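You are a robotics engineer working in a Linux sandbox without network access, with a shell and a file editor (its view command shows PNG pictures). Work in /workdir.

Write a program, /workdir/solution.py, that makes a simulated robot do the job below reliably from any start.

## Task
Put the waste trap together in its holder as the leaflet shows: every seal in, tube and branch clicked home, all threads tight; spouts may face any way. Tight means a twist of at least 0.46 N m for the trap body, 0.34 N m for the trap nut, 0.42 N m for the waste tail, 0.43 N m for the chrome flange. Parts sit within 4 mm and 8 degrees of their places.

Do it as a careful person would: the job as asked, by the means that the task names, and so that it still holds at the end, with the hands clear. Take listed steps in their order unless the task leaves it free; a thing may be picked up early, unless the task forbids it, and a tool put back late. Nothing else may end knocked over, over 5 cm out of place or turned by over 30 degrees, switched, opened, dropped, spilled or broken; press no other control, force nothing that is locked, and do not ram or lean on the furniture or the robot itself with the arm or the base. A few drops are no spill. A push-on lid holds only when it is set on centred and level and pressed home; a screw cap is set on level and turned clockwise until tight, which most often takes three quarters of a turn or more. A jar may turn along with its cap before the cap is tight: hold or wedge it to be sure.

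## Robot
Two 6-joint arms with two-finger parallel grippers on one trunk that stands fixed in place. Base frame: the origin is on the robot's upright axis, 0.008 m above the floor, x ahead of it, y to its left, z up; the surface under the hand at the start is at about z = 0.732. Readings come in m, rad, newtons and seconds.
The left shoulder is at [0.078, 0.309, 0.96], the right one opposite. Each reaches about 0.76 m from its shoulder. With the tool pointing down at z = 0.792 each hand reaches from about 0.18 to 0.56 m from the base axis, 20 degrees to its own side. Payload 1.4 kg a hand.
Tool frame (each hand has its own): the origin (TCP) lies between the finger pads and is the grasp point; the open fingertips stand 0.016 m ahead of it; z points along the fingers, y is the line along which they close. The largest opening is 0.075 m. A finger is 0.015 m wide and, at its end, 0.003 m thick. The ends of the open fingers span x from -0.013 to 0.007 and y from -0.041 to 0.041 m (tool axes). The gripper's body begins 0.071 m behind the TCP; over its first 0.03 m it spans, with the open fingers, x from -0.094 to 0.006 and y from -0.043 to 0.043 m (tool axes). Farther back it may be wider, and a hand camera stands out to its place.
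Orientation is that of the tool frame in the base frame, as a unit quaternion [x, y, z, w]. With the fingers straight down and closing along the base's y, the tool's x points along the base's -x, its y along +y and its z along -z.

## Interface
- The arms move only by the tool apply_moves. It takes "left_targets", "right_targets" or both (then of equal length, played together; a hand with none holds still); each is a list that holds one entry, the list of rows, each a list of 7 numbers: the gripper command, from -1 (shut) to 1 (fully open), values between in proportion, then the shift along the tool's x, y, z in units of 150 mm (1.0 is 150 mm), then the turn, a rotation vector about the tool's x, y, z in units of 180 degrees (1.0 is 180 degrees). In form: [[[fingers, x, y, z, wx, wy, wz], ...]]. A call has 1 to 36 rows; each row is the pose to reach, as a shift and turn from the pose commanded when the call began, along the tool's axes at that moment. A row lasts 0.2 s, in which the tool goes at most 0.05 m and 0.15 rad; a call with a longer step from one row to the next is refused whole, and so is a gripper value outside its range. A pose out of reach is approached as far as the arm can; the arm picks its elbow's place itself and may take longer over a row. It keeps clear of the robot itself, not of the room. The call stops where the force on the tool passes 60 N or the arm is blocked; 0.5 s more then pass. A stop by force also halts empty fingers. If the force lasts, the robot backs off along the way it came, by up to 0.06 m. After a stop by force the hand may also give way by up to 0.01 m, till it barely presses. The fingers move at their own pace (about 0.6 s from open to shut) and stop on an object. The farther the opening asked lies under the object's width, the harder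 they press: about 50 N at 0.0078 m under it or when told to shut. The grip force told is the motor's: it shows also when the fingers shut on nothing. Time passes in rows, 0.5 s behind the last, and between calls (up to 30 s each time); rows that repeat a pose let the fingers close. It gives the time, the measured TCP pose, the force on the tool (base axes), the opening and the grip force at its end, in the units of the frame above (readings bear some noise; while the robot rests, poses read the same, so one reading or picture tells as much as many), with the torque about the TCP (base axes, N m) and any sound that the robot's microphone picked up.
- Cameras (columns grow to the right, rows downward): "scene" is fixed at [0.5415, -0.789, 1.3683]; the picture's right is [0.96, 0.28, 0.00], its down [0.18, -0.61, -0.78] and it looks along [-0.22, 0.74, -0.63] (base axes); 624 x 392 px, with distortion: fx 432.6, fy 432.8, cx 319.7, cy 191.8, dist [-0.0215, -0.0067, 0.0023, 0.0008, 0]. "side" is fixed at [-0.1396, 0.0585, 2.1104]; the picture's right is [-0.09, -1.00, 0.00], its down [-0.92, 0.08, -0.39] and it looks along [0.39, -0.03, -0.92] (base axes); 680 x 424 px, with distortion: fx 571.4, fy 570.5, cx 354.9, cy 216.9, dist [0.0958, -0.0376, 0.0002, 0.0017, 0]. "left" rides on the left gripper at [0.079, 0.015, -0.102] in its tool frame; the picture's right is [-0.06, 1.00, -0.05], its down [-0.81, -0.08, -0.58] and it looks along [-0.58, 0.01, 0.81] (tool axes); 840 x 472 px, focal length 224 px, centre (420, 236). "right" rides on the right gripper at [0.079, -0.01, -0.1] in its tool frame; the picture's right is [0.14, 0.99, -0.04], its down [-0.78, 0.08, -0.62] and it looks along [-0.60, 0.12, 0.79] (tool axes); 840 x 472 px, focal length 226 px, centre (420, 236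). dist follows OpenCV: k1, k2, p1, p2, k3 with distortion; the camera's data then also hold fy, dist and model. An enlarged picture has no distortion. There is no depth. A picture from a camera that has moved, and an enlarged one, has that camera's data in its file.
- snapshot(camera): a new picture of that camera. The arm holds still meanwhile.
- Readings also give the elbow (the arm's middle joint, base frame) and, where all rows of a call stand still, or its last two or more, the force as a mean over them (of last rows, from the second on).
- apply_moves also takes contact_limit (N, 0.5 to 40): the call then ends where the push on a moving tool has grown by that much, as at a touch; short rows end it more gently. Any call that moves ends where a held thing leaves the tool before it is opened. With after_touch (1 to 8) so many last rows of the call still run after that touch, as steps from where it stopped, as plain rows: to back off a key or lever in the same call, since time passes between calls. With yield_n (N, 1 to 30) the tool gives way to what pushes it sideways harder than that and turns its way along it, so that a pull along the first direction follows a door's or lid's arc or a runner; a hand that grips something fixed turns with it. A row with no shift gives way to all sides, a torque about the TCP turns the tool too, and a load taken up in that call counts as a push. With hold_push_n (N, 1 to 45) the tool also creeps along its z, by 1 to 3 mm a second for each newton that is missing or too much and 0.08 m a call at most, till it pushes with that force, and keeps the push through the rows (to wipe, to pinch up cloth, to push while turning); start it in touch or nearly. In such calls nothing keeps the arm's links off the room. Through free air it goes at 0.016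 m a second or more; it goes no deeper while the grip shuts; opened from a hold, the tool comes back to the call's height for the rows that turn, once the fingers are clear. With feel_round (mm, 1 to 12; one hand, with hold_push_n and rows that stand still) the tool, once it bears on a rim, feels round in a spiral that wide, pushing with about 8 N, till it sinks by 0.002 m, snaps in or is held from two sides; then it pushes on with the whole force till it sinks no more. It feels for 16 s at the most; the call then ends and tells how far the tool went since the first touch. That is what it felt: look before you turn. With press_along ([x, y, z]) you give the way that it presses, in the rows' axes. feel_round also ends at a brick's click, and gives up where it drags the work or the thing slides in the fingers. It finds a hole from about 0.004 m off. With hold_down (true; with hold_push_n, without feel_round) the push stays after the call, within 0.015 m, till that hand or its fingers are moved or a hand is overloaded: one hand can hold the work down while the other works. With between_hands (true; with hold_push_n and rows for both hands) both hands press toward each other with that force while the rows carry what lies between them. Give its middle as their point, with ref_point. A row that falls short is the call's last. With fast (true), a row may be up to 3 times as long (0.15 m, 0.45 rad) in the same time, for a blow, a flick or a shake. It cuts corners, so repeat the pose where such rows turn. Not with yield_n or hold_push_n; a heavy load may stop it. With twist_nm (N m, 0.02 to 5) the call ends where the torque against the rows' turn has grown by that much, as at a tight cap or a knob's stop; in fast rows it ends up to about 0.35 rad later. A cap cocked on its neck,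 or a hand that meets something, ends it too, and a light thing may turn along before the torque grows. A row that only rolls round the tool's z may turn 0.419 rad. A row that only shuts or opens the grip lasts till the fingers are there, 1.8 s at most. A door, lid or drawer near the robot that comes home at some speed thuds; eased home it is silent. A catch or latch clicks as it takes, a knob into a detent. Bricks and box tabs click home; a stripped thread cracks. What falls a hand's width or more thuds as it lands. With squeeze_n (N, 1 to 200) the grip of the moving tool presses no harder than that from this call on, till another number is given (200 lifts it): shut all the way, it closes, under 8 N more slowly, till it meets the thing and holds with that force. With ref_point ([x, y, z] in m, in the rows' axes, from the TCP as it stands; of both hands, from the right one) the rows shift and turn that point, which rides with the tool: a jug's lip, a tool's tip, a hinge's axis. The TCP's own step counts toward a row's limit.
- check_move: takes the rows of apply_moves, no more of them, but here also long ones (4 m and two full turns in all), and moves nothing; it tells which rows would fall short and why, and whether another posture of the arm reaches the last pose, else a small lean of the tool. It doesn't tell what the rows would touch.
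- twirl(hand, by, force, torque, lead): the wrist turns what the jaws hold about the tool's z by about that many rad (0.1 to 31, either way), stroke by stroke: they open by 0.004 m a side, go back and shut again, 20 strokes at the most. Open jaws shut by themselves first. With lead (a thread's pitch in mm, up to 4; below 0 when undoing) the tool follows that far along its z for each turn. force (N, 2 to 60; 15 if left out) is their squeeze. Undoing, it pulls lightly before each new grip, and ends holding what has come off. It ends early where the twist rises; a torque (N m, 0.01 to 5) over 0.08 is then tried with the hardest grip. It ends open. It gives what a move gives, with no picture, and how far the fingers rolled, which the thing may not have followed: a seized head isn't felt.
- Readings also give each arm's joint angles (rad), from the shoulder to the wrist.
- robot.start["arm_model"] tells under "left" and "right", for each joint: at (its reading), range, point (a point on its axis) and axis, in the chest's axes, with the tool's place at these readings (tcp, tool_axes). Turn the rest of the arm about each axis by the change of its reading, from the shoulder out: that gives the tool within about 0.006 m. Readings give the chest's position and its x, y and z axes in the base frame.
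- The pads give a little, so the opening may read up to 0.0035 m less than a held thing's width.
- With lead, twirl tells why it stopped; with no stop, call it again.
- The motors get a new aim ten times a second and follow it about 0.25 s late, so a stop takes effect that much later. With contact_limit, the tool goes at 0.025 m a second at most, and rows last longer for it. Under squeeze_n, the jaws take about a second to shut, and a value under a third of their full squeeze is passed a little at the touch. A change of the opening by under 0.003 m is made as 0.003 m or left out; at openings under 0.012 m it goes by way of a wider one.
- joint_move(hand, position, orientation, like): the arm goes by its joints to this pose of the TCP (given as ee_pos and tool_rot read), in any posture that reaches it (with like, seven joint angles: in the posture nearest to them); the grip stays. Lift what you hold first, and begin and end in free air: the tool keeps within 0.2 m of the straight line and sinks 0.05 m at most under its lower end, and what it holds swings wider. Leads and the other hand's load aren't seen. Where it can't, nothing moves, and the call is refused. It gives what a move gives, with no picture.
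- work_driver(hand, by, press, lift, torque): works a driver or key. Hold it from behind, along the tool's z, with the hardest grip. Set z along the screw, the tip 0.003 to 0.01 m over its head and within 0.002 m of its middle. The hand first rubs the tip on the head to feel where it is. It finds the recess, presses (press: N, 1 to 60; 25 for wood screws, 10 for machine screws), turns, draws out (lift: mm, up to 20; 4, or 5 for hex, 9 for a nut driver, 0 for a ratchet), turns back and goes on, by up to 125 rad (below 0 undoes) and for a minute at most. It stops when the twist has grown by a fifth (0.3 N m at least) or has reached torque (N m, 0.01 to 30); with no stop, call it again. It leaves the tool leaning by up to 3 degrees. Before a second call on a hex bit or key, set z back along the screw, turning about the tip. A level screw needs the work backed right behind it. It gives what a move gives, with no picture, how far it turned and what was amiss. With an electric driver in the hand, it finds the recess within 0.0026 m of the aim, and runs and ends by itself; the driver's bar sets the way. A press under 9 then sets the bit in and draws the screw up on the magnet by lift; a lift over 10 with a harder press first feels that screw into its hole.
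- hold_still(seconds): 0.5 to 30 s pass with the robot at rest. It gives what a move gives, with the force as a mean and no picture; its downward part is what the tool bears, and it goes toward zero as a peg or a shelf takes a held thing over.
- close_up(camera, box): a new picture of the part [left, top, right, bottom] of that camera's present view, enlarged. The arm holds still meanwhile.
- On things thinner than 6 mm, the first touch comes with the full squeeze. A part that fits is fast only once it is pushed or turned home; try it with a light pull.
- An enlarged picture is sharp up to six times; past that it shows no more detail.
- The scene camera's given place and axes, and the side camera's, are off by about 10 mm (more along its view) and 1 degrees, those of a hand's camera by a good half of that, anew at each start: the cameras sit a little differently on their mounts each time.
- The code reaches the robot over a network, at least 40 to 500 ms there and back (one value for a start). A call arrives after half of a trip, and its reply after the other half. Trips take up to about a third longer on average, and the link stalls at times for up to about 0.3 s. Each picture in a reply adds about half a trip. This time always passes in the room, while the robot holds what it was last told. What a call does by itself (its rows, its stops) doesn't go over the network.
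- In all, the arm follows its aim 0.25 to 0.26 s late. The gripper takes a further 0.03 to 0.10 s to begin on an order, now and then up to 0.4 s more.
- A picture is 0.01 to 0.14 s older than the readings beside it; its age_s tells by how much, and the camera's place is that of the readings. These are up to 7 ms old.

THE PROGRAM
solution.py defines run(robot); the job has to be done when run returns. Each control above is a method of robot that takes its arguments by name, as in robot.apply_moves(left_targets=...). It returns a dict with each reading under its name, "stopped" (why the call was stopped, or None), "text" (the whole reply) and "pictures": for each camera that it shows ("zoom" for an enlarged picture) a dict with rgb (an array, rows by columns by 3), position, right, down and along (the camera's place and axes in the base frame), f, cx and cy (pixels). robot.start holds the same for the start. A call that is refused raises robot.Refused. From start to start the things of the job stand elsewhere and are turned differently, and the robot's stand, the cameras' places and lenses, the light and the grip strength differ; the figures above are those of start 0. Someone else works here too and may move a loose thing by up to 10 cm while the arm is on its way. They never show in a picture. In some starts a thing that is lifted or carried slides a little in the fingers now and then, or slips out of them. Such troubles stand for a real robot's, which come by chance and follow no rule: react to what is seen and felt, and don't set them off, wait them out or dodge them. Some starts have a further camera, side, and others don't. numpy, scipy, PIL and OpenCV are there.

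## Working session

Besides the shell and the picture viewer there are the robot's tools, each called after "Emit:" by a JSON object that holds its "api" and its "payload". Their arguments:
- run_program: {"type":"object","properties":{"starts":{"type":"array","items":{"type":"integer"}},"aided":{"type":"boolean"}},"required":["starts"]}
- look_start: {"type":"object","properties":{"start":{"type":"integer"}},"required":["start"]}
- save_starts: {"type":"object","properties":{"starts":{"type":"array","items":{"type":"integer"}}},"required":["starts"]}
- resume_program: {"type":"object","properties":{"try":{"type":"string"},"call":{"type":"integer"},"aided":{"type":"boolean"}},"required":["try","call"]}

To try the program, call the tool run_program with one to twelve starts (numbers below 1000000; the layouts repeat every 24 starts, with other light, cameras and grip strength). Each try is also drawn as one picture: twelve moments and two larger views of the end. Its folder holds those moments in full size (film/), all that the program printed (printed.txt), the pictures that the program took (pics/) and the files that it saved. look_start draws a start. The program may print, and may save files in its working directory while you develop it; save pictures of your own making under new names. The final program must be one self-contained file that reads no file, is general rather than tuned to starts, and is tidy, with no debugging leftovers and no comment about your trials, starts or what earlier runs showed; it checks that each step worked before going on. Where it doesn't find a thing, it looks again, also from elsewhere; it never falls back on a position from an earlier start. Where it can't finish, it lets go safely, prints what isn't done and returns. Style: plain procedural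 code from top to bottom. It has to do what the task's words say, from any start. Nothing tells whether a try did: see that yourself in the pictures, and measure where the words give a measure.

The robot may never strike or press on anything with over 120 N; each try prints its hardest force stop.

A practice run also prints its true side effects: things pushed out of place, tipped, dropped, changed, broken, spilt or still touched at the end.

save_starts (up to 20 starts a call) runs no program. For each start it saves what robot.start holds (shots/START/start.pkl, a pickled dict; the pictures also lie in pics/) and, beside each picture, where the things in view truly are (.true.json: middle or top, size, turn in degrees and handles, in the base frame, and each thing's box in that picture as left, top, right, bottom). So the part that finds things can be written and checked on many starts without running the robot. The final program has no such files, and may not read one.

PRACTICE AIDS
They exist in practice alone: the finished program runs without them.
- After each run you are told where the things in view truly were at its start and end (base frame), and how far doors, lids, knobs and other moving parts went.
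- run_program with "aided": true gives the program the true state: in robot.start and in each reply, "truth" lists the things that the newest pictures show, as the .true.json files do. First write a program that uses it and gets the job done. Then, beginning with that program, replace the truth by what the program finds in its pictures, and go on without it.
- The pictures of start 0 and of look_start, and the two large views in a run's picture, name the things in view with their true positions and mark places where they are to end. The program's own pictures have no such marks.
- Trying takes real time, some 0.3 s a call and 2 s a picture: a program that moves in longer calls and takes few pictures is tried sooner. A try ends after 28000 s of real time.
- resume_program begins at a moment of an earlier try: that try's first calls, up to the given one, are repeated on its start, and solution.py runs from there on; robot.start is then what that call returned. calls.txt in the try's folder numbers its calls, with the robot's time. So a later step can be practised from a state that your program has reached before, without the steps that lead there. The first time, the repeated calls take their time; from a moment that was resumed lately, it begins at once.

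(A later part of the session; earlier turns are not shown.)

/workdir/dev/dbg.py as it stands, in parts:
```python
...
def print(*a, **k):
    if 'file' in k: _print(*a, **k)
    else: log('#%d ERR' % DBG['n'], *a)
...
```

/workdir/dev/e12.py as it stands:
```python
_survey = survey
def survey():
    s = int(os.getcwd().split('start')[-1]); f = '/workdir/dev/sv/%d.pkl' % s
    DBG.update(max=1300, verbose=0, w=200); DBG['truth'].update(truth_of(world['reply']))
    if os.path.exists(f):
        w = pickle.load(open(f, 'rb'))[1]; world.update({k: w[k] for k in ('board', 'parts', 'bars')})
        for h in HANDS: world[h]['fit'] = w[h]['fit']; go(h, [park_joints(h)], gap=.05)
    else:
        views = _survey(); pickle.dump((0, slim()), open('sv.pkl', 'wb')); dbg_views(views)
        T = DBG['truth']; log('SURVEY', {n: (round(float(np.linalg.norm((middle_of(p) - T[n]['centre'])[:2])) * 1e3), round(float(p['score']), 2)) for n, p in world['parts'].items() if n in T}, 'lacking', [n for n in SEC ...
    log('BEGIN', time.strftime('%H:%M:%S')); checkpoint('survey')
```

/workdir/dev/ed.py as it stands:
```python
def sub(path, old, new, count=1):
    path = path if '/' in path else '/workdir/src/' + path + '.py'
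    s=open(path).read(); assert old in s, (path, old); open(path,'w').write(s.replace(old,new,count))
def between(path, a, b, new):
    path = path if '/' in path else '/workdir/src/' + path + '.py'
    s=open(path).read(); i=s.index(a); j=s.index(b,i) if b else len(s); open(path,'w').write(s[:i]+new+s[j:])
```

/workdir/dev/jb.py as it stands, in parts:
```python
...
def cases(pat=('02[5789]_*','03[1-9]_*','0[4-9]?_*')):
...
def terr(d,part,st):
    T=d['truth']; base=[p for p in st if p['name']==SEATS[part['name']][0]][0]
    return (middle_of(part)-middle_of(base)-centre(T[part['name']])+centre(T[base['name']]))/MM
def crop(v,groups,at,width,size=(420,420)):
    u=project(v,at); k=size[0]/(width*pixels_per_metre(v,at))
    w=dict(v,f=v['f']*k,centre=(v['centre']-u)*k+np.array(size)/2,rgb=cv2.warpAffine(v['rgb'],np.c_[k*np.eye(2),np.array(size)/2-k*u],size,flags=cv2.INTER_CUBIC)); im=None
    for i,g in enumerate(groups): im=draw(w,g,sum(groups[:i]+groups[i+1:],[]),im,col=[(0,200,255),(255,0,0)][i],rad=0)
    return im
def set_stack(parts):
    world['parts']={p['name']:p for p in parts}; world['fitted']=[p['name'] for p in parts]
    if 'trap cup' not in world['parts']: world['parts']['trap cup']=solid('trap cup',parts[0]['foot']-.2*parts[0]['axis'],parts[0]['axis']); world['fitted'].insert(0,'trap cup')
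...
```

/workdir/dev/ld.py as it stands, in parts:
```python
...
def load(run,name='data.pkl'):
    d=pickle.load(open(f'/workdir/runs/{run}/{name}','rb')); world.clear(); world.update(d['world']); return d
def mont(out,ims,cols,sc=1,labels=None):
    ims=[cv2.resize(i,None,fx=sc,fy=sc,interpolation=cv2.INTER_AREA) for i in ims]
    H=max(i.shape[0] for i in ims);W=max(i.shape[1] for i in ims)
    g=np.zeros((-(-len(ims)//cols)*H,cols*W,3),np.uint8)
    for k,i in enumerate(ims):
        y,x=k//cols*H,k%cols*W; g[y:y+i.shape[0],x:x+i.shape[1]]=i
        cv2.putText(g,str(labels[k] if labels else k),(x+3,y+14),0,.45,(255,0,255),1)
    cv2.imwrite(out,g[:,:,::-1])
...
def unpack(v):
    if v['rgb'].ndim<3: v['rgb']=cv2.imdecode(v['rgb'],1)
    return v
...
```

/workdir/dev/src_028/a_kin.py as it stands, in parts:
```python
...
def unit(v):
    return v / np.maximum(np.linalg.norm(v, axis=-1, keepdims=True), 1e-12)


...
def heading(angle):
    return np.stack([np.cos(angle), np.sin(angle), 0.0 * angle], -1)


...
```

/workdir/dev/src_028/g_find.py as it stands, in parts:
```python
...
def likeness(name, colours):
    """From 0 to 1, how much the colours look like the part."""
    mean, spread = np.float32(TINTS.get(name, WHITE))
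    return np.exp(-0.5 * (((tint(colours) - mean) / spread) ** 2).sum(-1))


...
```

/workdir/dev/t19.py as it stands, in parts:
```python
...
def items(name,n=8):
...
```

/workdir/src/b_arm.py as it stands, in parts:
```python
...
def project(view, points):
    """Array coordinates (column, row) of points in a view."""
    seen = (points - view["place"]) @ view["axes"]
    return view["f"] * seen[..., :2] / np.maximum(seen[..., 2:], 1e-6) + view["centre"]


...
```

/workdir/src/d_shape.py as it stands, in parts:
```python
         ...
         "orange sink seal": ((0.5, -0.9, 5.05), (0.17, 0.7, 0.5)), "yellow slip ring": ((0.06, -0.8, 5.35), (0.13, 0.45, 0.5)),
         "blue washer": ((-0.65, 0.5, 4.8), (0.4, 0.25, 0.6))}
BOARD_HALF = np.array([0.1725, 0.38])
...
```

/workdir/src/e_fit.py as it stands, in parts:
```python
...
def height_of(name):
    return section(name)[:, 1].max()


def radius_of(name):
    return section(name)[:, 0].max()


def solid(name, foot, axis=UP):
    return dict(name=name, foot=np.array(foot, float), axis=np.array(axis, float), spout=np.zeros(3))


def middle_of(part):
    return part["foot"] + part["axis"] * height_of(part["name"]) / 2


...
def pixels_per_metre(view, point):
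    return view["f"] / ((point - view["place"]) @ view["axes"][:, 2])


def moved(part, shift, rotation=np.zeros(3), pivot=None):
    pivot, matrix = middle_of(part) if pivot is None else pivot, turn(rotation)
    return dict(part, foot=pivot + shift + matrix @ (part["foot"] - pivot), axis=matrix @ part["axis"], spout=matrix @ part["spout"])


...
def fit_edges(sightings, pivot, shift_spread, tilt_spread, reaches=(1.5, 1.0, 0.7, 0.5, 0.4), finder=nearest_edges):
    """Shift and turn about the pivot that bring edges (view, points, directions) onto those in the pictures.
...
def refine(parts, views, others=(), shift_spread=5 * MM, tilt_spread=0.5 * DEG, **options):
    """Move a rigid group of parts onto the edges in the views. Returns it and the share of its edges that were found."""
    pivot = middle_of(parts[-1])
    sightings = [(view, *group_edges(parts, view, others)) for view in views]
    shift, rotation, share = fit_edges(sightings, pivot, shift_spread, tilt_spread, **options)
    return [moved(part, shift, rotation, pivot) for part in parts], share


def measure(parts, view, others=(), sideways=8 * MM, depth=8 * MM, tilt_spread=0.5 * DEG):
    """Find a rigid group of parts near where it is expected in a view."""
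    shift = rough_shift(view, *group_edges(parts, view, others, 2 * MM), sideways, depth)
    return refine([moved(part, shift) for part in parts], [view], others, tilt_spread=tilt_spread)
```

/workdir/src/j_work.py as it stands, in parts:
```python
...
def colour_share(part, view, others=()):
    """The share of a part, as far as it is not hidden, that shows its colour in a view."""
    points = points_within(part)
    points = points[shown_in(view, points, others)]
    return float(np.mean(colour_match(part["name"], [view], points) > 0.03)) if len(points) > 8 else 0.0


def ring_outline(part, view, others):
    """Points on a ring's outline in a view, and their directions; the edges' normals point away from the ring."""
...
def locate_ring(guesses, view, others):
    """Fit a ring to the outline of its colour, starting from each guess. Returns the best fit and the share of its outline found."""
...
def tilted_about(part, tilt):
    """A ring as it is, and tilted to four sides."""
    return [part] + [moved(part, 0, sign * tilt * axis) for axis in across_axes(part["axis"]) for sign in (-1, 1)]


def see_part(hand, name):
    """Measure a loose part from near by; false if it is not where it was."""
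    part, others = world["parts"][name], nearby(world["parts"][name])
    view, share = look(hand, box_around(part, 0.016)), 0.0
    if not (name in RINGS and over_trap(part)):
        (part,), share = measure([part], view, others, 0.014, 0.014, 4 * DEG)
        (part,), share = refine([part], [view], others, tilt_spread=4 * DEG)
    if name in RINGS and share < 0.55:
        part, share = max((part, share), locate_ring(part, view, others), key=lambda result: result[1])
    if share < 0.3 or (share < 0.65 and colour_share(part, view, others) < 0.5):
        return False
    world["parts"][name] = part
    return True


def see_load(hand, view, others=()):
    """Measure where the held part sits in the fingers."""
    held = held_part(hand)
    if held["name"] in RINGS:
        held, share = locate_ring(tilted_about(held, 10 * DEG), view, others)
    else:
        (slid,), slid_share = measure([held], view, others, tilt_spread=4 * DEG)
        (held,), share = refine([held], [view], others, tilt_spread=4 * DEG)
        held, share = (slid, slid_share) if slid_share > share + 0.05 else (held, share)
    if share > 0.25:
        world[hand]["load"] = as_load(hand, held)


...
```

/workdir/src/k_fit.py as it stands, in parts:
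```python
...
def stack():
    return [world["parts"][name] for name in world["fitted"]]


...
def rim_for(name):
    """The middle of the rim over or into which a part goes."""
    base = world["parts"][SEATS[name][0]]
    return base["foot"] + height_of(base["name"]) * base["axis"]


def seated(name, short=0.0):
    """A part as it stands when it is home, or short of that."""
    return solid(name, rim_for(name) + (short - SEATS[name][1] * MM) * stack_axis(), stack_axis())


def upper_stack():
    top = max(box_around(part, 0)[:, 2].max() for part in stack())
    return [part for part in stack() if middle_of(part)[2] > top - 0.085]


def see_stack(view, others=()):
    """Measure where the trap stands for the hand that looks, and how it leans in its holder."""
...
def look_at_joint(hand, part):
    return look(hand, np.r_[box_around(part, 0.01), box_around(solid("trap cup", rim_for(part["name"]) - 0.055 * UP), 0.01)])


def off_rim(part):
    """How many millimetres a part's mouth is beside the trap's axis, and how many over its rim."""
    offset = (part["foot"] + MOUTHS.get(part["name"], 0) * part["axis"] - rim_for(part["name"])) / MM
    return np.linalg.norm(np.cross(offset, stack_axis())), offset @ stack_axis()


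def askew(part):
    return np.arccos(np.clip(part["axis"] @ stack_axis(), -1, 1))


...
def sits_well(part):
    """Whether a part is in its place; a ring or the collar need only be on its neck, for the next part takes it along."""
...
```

```bash
cd /workdir && python - <<'E'
exec(open('/workdir/dev/ed.py').read())
between('j_work','def locate_ring(','def tilted_about(','''def locate_ring(guesses, view, others):
    """Fit a ring to the outline of its colour, starting from each guess. Returns the best fit and the share of its outline found."""
    colours, found = cv2.GaussianBlur(view["rgb"], (0, 0), 0.8), []
    odds = (likeness(guesses[0]["name"], colours) / (likeness("trap cup", colours) + 0.13)) ** 2
    view["match"] = odds / (odds + 1)
    for part in guesses:
        for reaches in ((4, 2.5), (2.5, 1.5), (1, 0.6)):
            outline = ring_outline(part, view, others)
            part = moved(part, *fit_edges([(view, *outline)], middle_of(part), 4 * MM, 10 * DEG, reaches, colour_steps)[:2])
        (part,), edges = refine([part], [view], others, 1 * MM, 2 * DEG, reaches=(0.7, 0.5, 0.4))
        share = fit_edges([(view, *ring_outline(part, view, others))], middle_of(part), 1e-6, 1e-6, [0.7], colour_steps)[2]
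        share *= len(outline[0]) / (len(outline[0]) + 15)
        found.append((share * (edges + 0.2), part, share))
    return max(found, key=lambda result: result[0])[1:]


''')
between('k_fit','def see_on_trap(','def sits_well(','''def locate_on_trap(name, view):
    """The likeliest pose of a part between its rim and its seat, and a score for it."""
    guesses = [seated(name, short) for short in np.arange(0, SEATS[name][1] + 4, 6) * MM]
    if name in RINGS:
        hanging = seated(name, max(SEATS[name][1] - 6, 2) * MM)
        guesses += [moved(hanging, radius_of(name) * tilt / 2 * low, tilt * np.cross(UP, low))
                    for low in heading(np.arange(6) * np.pi / 3) for tilt in (15 * DEG, 35 * DEG)]
        return locate_ring(guesses, view, upper_stack())
    found = [measure([guess], view, upper_stack(), 5 * MM, 3 * MM, 3 * DEG) for guess in guesses]
    return max(((part, share * colour_share(part, view, upper_stack())) for (part,), share in found), key=lambda result: result[1])


def see_on_trap(hand, name):
    """Look for a part on the trap; false if it is not there."""
    view = look_at_joint(hand, seated(name, SEATS[name][1] * MM))
    see_stack(view, [] if name in RINGS else [seated(name)])
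    part, score = locate_on_trap(name, view)
    log('#%d on trap' % DBG['n'], name, r1(off_rim(part)), round(askew(part) / DEG), round(float(score), 2), rel(name))
    world["parts"][name] = part if score > 0.25 else seated(name)
    (world["missing"].discard if score > 0.25 else world["missing"].add)(name)
    return score > 0.25


''')
E
cat > dev/tb.py <<'E'
# on-trap benchmark
__name__='x'; exec(open('/workdir/dev/jb.py').read())
ims=[];lab=[]
for run,n,name,kind,a,b in cases(*([sys.argv[1:]] if sys.argv[1:] else [])):
    if kind!='trap': continue
    v=unpack(a['view']); set_stack(b['before']); see_stack(v,[] if name in RINGS else [seated(name)]); t0=time.time(); part,score=locate_on_trap(name,v); e=terr(a,part,stack())
    print(run[4:],n,name[:5],'err',e.round(0),np.round(off_rim(part)),'t %.0f/%d'%(askew(part)/DEG,a['truth'][name]['tilt']),'score %.2f'%score,sits_well(part),'%.1fs'%(time.time()-t0))
    if np.linalg.norm(e)>2.5 or score<.3: ims.append(crop(v,[[part],upper_stack()],rim_for(name)-.015*UP,.11)); lab.append('%s:%d'%(run,n))
if ims: mont('/workdir/dev/a.png',ims[:8],4,.9,lab)
E
python dev/jb.py '028_*' '029_*' '031_start1' '031_start14' | grep -v -e trap -e hose -e tail -e tube & python dev/tb.py > /tmp/tb; wait; cat /tmp/tb
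```

```text
black cup seal 62 mean [0.9 0.2 0.4] sd [0.5 0.6 0.5] max [1.9 1.4 2.4] 0:0.8 2:1.2 3:0.7 1:1.1 14:0.3
red pipe seal 55 mean [ 0.6 -0.2 -0.1] sd [1.2 0.5 1.1] max [4.2 1.4 7.7] 0:1.5 3:1.0 1:0.3 14:1.1
yellow slip ring 59 mean [ 0.  -0.7 -0.4] sd [4.1 2.6 1.4] max [12.5  9.3  4.4] 0:-0.0 3:2.2 5:0.7 1:0.2 14:-9.4
blue washer 5 mean [-2.  -0.2 -0.6] sd [1.1 0.2 0.3] max [3.4 0.6 0.9] 5:-2.0
31 55.32857322692871
start0 89 black err [ 0.  0. -0.] [ 0. -3.] t 11/11 score 0.74 True 0.2s
start0 98 black err [ 1.  1. -1.] [ 0. -8.] t 9/9 score 0.69 True 0.2s
start0 105 black err [ 1.  0. -1.] [  0. -11.] t 10/10 score 0.76 True 0.2s
start1 115 black err [-0. -1. -0.] [ 0. -3.] t 7/7 score 0.68 True 0.2s
start1 124 black err [ 1. -1. -0.] [ 0. -9.] t 14/14 score 0.55 True 0.2s
start1 133 black err [ 1. -1. -1.] [  0. -10.] t 14/14 score 0.57 True 0.2s
start1 142 black err [ 1. -1.  0.] [  0. -10.] t 13/13 score 0.54 True 0.2s
start2 116 black err [ 1. -0. -1.] [ 1. -7.] t 16/16 score 0.55 True 0.2s
start3 124 black err [ 1. -0. -1.] [ 1. -1.] t 8/6 score 0.45 True 0.2s
start3 133 black err [ 1. -1. -1.] [ 2. -5.] t 16/16 score 0.48 True 0.2s
start3 142 black err [ 0.  0. -1.] [ 2. -5.] t 16/16 score 0.50 True 0.2s
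start3 151 black err [ 1.  0. -0.] [ 1. -4.] t 7/7 score 0.62 True 0.2s
start5 173 black err [ 1. -0. -6.] [  2. -15.] t 13/14 score 0.63 True 0.2s
start0 76 trap  err [-0.  0. -1.] [  0. -13.] t 0/0 score 0.59 True 0.2s
start0 319 trap  err [ 0. -0.  1.] [  1. -32.] t 0/0 score 0.64 True 0.3s
start1 65 trap  err [ 0.  0. -1.] [  0. -12.] t 0/1 score 0.63 True 0.2s
start3 94 trap  err [-0. -0.  1.] [  0. -12.] t 0/0 score 0.62 True 0.2s
start5 61 trap  err [ 1.  0. -3.] [  0. -15.] t 1/1 score 0.76 True 0.1s
start5 249 trap  err [-1.  0. -0.] [  0. -33.] t 0/0 score 0.68 True 0.3s
start0 45 black err [-0. -1.  1.] [10. -8.] t 44/48 score 0.29 False 0.2s
start0 48 black err [ 1. -3. -2.] [  8. -10.] t 35/48 score 0.36 False 0.2s
start1 123 black err [-0. -2.  1.] [ 7. -5.] t 26/26 score 0.24 False 0.2s
start1 145 black err [ 1. -0. -0.] [ 2. -3.] t 9/9 score 0.66 True 0.2s
start1 305 red p err [1. 0. 0.] [ 1. -5.] t 21/21 score 0.56 False 0.2s
start1 316 red p err [ 1. -0. -0.] [ 2. -6.] t 17/17 score 0.70 False 0.2s
start1 396 yello err [-1. -0.  0.] [  1. -36.] t 6/6 score 0.43 True 0.3s
start12 85 black err [ 1. -0. -0.] [ 1. -7.] t 16/16 score 0.62 True 0.2s
start13 105 black err [ 1.  0. -0.] [ 1. -4.] t 7/7 score 0.78 True 0.2s
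start14 117 black err [ 0. -0.  1.] [ 1. -5.] t 12/12 score 0.61 True 0.2s
start14 257 red p err [ 13.   4. -13.] [  3. -31.] t 4/83 score 0.48 True 0.3s
start14 302 yello err [0. 0. 3.] [  0. -40.] t 0/0 score 0.11 True 0.3s
start15 113 black err [ 1. -1. -0.] [ 7. -7.] t 31/32 score 0.37 False 0.2s
start16 93 black err [ 0.  0. -1.] [ 2. -1.] t 7/7 score 0.66 False 0.2s
start16 245 red p err [ 1.  0. -1.] [ 4. -7.] t 39/48 score 0.72 False 0.3s
start2 52 black err [ 1.  1. -0.] [ 1. -4.] t 7/7 score 0.34 True 0.2s
start3 34 black err [ 2. -1. -1.] [ 1. -3.] t 8/8 score 0.69 True 0.2s
start5 34 black err [ 10.  -1. -11.] [  3. -16.] t 7/29 score 0.19 True 0.2s
start5 83 black err [ 2. -1. -1.] [ 1. -7.] t 16/16 score 0.45 True 0.2s
```

```bash
cd /workdir && cat > dev/t21.py <<'E'
__name__='x'; exec(open('/workdir/dev/jb.py').read())
ims=[];m=[]
want=[('031_start14',257),('031_start14',302),('031_start5',34),('031_start2',52),('031_start14',273)]
for run,n,name,kind,a,b in cases(['031_start14','031_start5','031_start2']):
    if (run,n) not in want: continue
    v=unpack(a['view']); set_stack(b['before']); see_stack(v,[]); part,score=locate_on_trap(name,v) if kind=='trap' else locate_ring(tilted_about(a['before'][0],.17),v,upper_stack())
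    at=part['foot']; ims.append(crop(v,[[part],upper_stack()],at,.085,(330,330)))
    w=dict(v,rgb=np.uint8(np.dstack([v['match']]*3)*255)); P,D=ring_outline(part,v,upper_stack())
    for u in project(v,P): cv2.circle(w['rgb'],tuple(int(x) for x in u),2,(255,0,0),-1)
    m.append(crop(w,[[solid('trap cup',at+1)]],at,.085,(330,330)))
mont('dev/a.png',ims+m,5,1)
E
python dev/t21.py
```

```text
(no output)
```

View /workdir/dev/a.png

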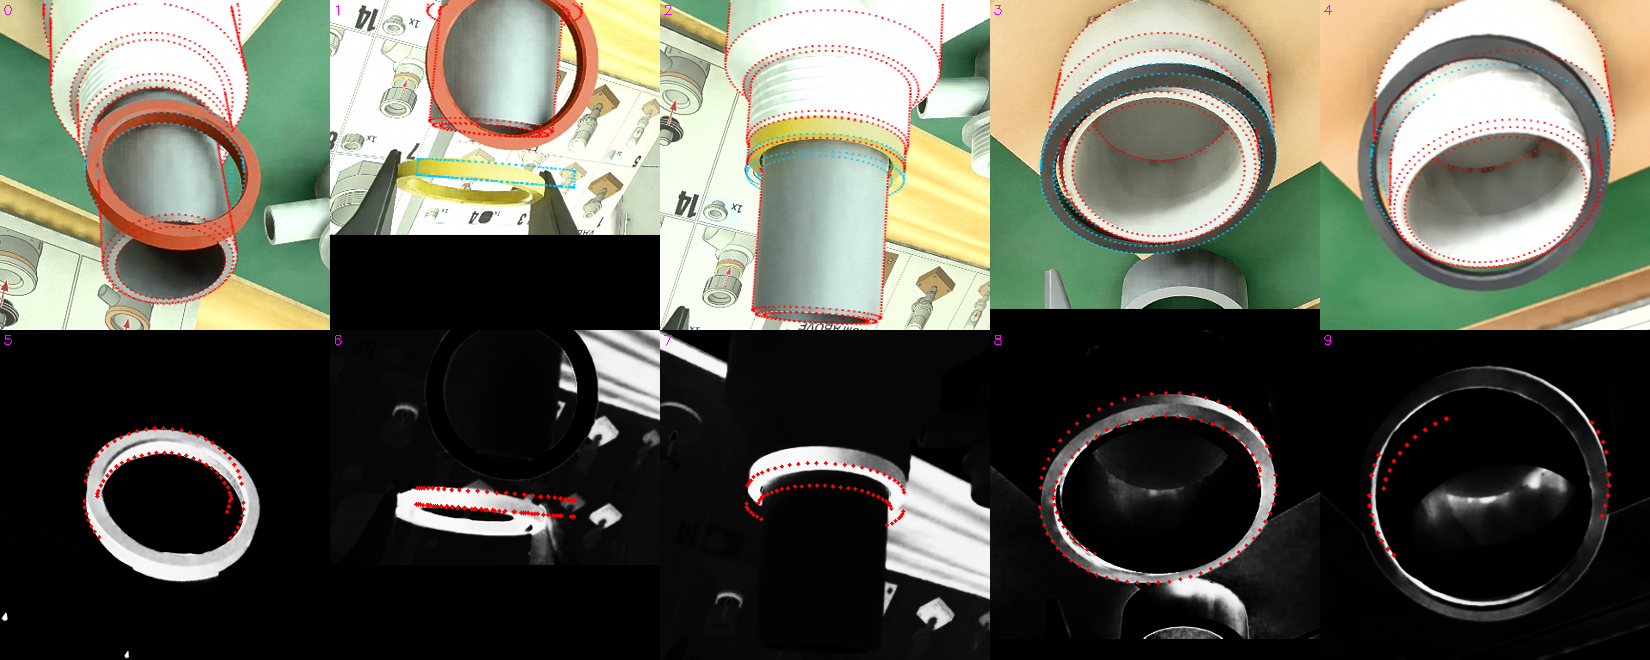

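```bash
cd /workdir && python - <<'E'
exec(open('/workdir/dev/ed.py').read())
sub('j_work','(likeness("trap cup", colours) + 0.13)','(likeness("paper", colours) + likeness("board", colours) + 0.11)')
sub('d_shape','''"blue washer": ((-0.65, 0.5, 4.8), (0.4, 0.25, 0.6))}''','''"blue washer": ((-0.65, 0.5, 4.8), (0.4, 0.25, 0.6)), "paper": ((0, -0.05, 5.45), (0.15, 0.18, 0.35)),
         "board": ((-0.7, -0.4, 4.6), (0.25, 0.3, 0.7))}''')
between('j_work','def tilted_about(','def see_part(','''def scattered(part, shift=3 * MM):
    """A part as it is, and a little shifted and tilted in many ways."""
    return [part] + [moved(part, shift * way, 8 * DEG * tilt) for way, tilt in np.random.default_rng(0).normal(size=(15, 2, 3))]


''')
sub('j_work','tilted_about(held, 10 * DEG)','scattered(held)')
between('k_fit','''        hanging = seated(''','''        return locate_ring(''','''        for tilt, aside, depth in ((15 * DEG, 0.1, 5), (35 * DEG, 0.3, 7), (83 * DEG, 0.85, 17)):
            hanging = seated(name, (SEATS[name][1] - depth) * MM)
            guesses += [moved(hanging, aside * radius_of(name) * low, tilt * np.cross(UP, low)) for low in heading(np.arange(12) * 30 * DEG)]
''')
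E
cat > dev/t22.py <<'E'
exec(open('/workdir/dev/ld.py').read())
ims=[];lab=[]
for run,n in (('031_start2',105),('031_start2',121),('031_start3',141),('031_start12',142),('031_start14',181),('031_start14',200),('031_start1',248),('031_start13',183)):
    d=pickle.load(open(sorted(glob.glob(f'runs/{run}/m/{n:03d}_*'))[0],'rb')); v=unpack(d['view']); p=d['after'][0]
    e=min([p['foot'],p['foot']+.07*p['axis']],key=lambda e:np.linalg.norm(e-v['place']))
    to=unit(v['place']-e-((v['place']-e)@p['axis'])*p['axis']); e=e+.016*unit(to+1.3*np.cross(p['axis'],to))
    u=project(v,e); s=pixels_per_metre(v,e); k=380/(.02*s)
    ims.append(cv2.warpAffine(v['rgb'],np.array([[k,0,190-k*u[0]],[0,k,190-k*u[1]]]),(380,380),flags=cv2.INTER_CUBIC)); lab.append(run[4:]+':%d %.1f'%(n,s/1e3))
mont('dev/a.png',ims,4,1,lab)
E
python dev/jb.py '028_*' '029_*' '031_start1' '031_start14' | grep -v -e trap -e hose -e tail -e tube & python dev/tb.py '031_*' > /tmp/tb; wait; cat /tmp/tb; python dev/t22.py
```

```text
black cup seal 62 mean [0.9 0.2 0.4] sd [0.5 0.6 0.5] max [2.3 1.3 2.4] 0:0.7 2:1.2 3:0.6 1:1.1 14:0.4
red pipe seal 55 mean [ 0.5 -0.2  0.1] sd [1.5 0.5 0.4] max [5.6 1.  1.3] 0:1.4 3:1.0 1:0.1 14:0.9
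yellow slip ring 59 mean [1.2 0.1 0. ] sd [2.8 0.7 0.8] max [11.7  1.4  3. ] 0:0.7 3:2.3 5:0.5 1:0.8 14:-0.4
blue washer 5 mean [-1.9 -0.3 -0.6] sd [1.2 0.2 0.3] max [3.8 0.6 0.9] 5:-1.9
26 78.1876323223114
start0 45 black err [-1. -2.  2.] [10. -7.] t 45/48 score 0.43 False 0.5s
start0 48 black err [ 1. -3. -2.] [  8. -11.] t 35/48 score 0.56 False 0.5s
start1 123 black err [1. 1. 0.] [ 6. -6.] t 27/26 score 0.69 False 0.5s
start1 145 black err [ 1. -0. -0.] [ 2. -3.] t 9/9 score 0.78 True 0.5s
start1 305 red p err [1. 0. 0.] [ 1. -5.] t 21/21 score 0.58 False 0.5s
start1 316 red p err [ 1. -0. -0.] [ 2. -6.] t 17/17 score 0.69 False 0.5s
start1 396 yello err [-1. -0.  0.] [  1. -36.] t 6/6 score 0.37 True 0.6s
start12 85 black err [ 1. -0. -0.] [ 1. -7.] t 16/16 score 0.71 True 0.5s
start13 105 black err [ 1.  0. -0.] [ 1. -4.] t 7/7 score 0.80 True 0.5s
start14 117 black err [ 0. -0.  1.] [ 1. -5.] t 12/12 score 0.65 True 0.5s
start14 257 red p err [ 0. -1.  1.] [ 14. -15.] t 82/83 score 0.81 False 0.6s
start14 302 yello err [-9. 15. 25.] [ 16. -16.] t 90/0 score 0.24 False 0.6s
start15 113 black err [ 1. -1. -0.] [ 7. -7.] t 31/32 score 0.63 False 0.5s
start16 93 black err [ 0.  0. -1.] [ 2. -1.] t 7/7 score 0.72 False 0.5s
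start16 245 red p err [ 1.  0. -1.] [ 4. -7.] t 31/48 score 0.64 False 0.5s
start2 52 black err [ 1.  1. -0.] [ 1. -4.] t 7/7 score 0.58 True 0.5s
start3 34 black err [ 2. -1. -1.] [ 1. -3.] t 8/8 score 0.77 True 0.4s
start5 34 black err [ 1. -0. -1.] [ 6. -6.] t 29/29 score 0.52 False 0.5s
start5 83 black err [ 2. -1. -1.] [ 1. -7.] t 16/16 score 0.60 True 0.5s
```

View /workdir/dev/a.png

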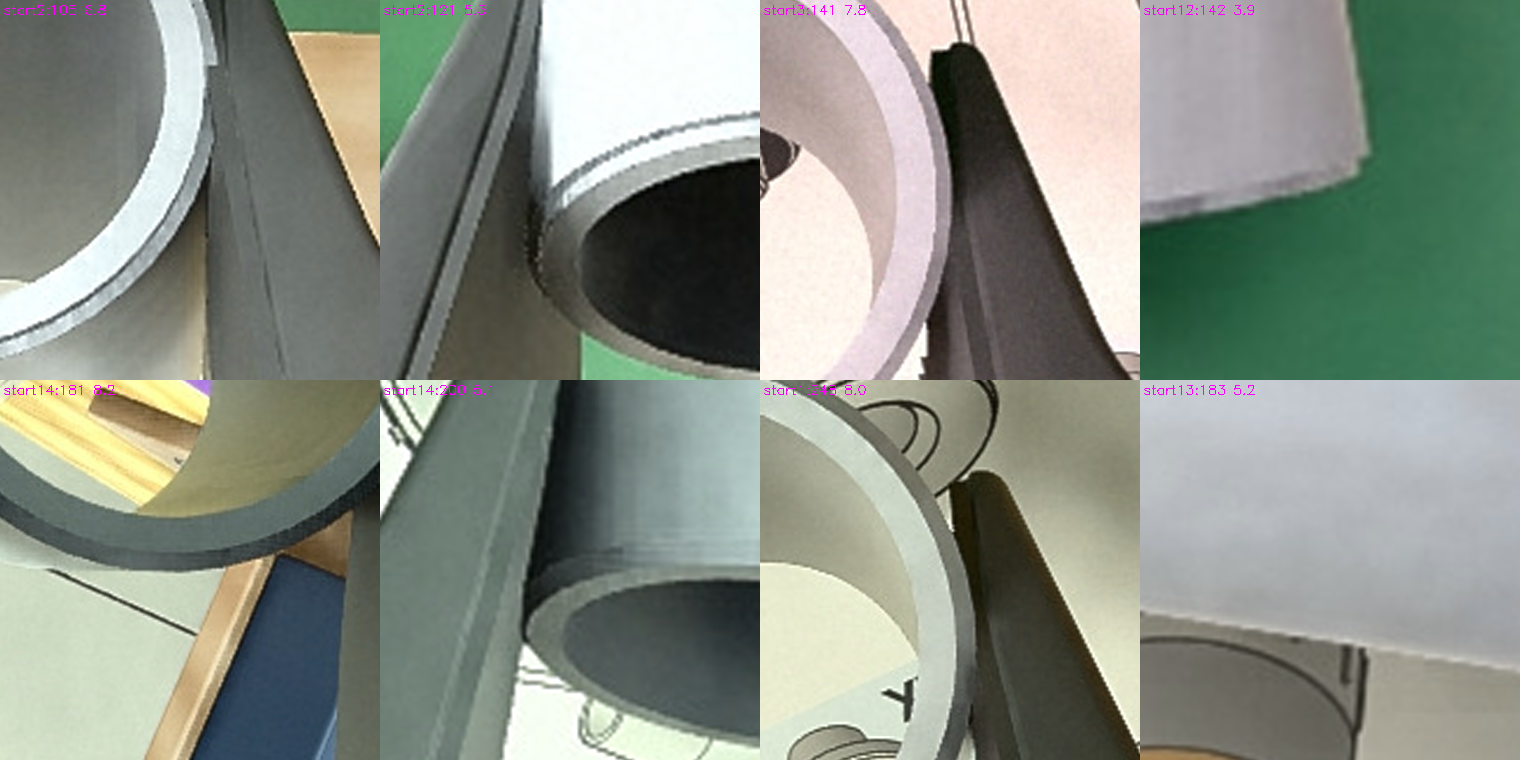

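```bash
cd /workdir && python - <<'E'
exec(open('/workdir/dev/ed.py').read())
sub('j_work','def see_load(','''def step_at_top(tube, view):
    """From 0 to 1, how far the shade turns back between the tube's end face and its flank, as at a step but not at a chamfer."""
    top, axis = tube["foot"] + height_of("dip tube") * tube["axis"], tube["axis"]
    sideways = unit(np.cross(axis, view["place"] - top))
    angles = np.arange(-66, 66, 1)[:, None, None] * DEG
    radii, depths = (np.interp(np.arange(33), [0, 8, 24, 32], knots)[:, None] * MM for knots in ([14, 15.1, 16, 16], [0, 0, 1.2, 3.5]))
    points = top + radii * (np.cos(angles) * np.cross(sideways, axis) + np.sin(angles) * sideways) - depths * axis
    shades = cv2.remap(np.float32(view["rgb"]).mean(-1), np.float32(project(view, points)), None, cv2.INTER_LINEAR)
    shades = shades.reshape(11, 12, 33).mean(1)
    contrast = shades[:, -1:] - shades[:, :1] + 1e-6
    profile = np.clip((shades - shades[:, :1]) / contrast, 0, 1)
    return ((np.maximum.accumulate(profile, 1) - profile) * np.abs(contrast)).max(1).sum() / (np.abs(contrast).sum() + 50)


def see_load(''')
E
cat > dev/t23.py <<'E'
exec(open('/workdir/dev/ld.py').read())
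idx=pickle.load(open('dev/idx.pkl','rb')); world.update(pickle.load(open('dev/sv/0.pkl','rb'))[1]); R={}
for x in idx[('dip tube',)]:
    d=pickle.load(open(x[0],'rb')); v=unpack(d['view']); (p,),s=refine(d['after'],[v],d['others'],tilt_spread=4*DEG)
    ang=np.arccos(unit(v['place']-p['foot']-.07*p['axis'])@p['axis'])/DEG
    if ang>85 or s<.5: continue
    R.setdefault(x[0].split('/')[1],[]).append((int(ang),round(float(step_at_top(p,v))*100),d['truth']['dip tube']['tilt']))
for k,v in R.items(): print(k,max(t for _,_,t in v)>120,min(t for _,_,t in v)<60,' '.join('%d:%d'%x[:2] for x in v[:12]))
E
python dev/t23.py
```

```text
028_start0 True False 35:23 22:30 22:27 50:18 65:31 63:36 63:38 63:41 63:40 63:48 63:45 63:49
028_start1 False True 27:10 7:20 62:3 80:6 80:6 80:9 80:6 80:6 80:5 80:3 80:4 80:4
028_start3 True False 30:22 8:6 8:14 63:62 79:26 80:26 81:26 80:16 80:18 80:12 80:7 80:32
028_start5 True False 37:43 21:1 21:14 55:50 75:9 76:8 76:8 76:8 76:10 76:9 76:11 76:12
029_start1 False True 26:9 6:20 63:4 80:5 80:8 80:6 80:5 80:7 80:6 80:5 80:5 80:3
031_start1 False True 27:12 8:21 61:2 80:3 80:6 78:10 78:12 78:6
031_start13 False False 36:4 29:2 28:3 28:4 27:3 30:5 27:4
031_start14 False True 10:7 10:6 51:5 70:6 71:8 71:8 70:7
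031_start16 False True 28:8 30:8 29:7 30:8 9:7 9:4 45:4 62:12 62:7 62:8 62:10
031_start2 True False 24:37 24:37 46:28 62:60 61:52 62:56 62:73 48:59 47:57 48:63 46:59 47:67
031_start3 True False 29:21 6:7 6:16 62:60 81:21 82:8 82:16 82:13 61:61 62:44 62:35 61:37
031_start5 True False 37:48 37:51 21:6 21:13 55:43 75:19 76:11 76:11 75:16 54:47 56:66 57:59
```

```bash
cd /workdir && wc -l src/*.py dev/dbg.py dev/e12.py
```

```text
    92 src/a_kin.py
   252 src/b_arm.py
    61 src/d_shape.py
   242 src/e_fit.py
   120 src/f_cal.py
   246 src/g_find.py
   232 src/h_plan.py
    79 src/i_survey.py
   258 src/j_work.py
   350 src/k_fit.py
    15 src/z_main.py
    94 dev/dbg.py
    11 dev/e12.py
  2052 total
```

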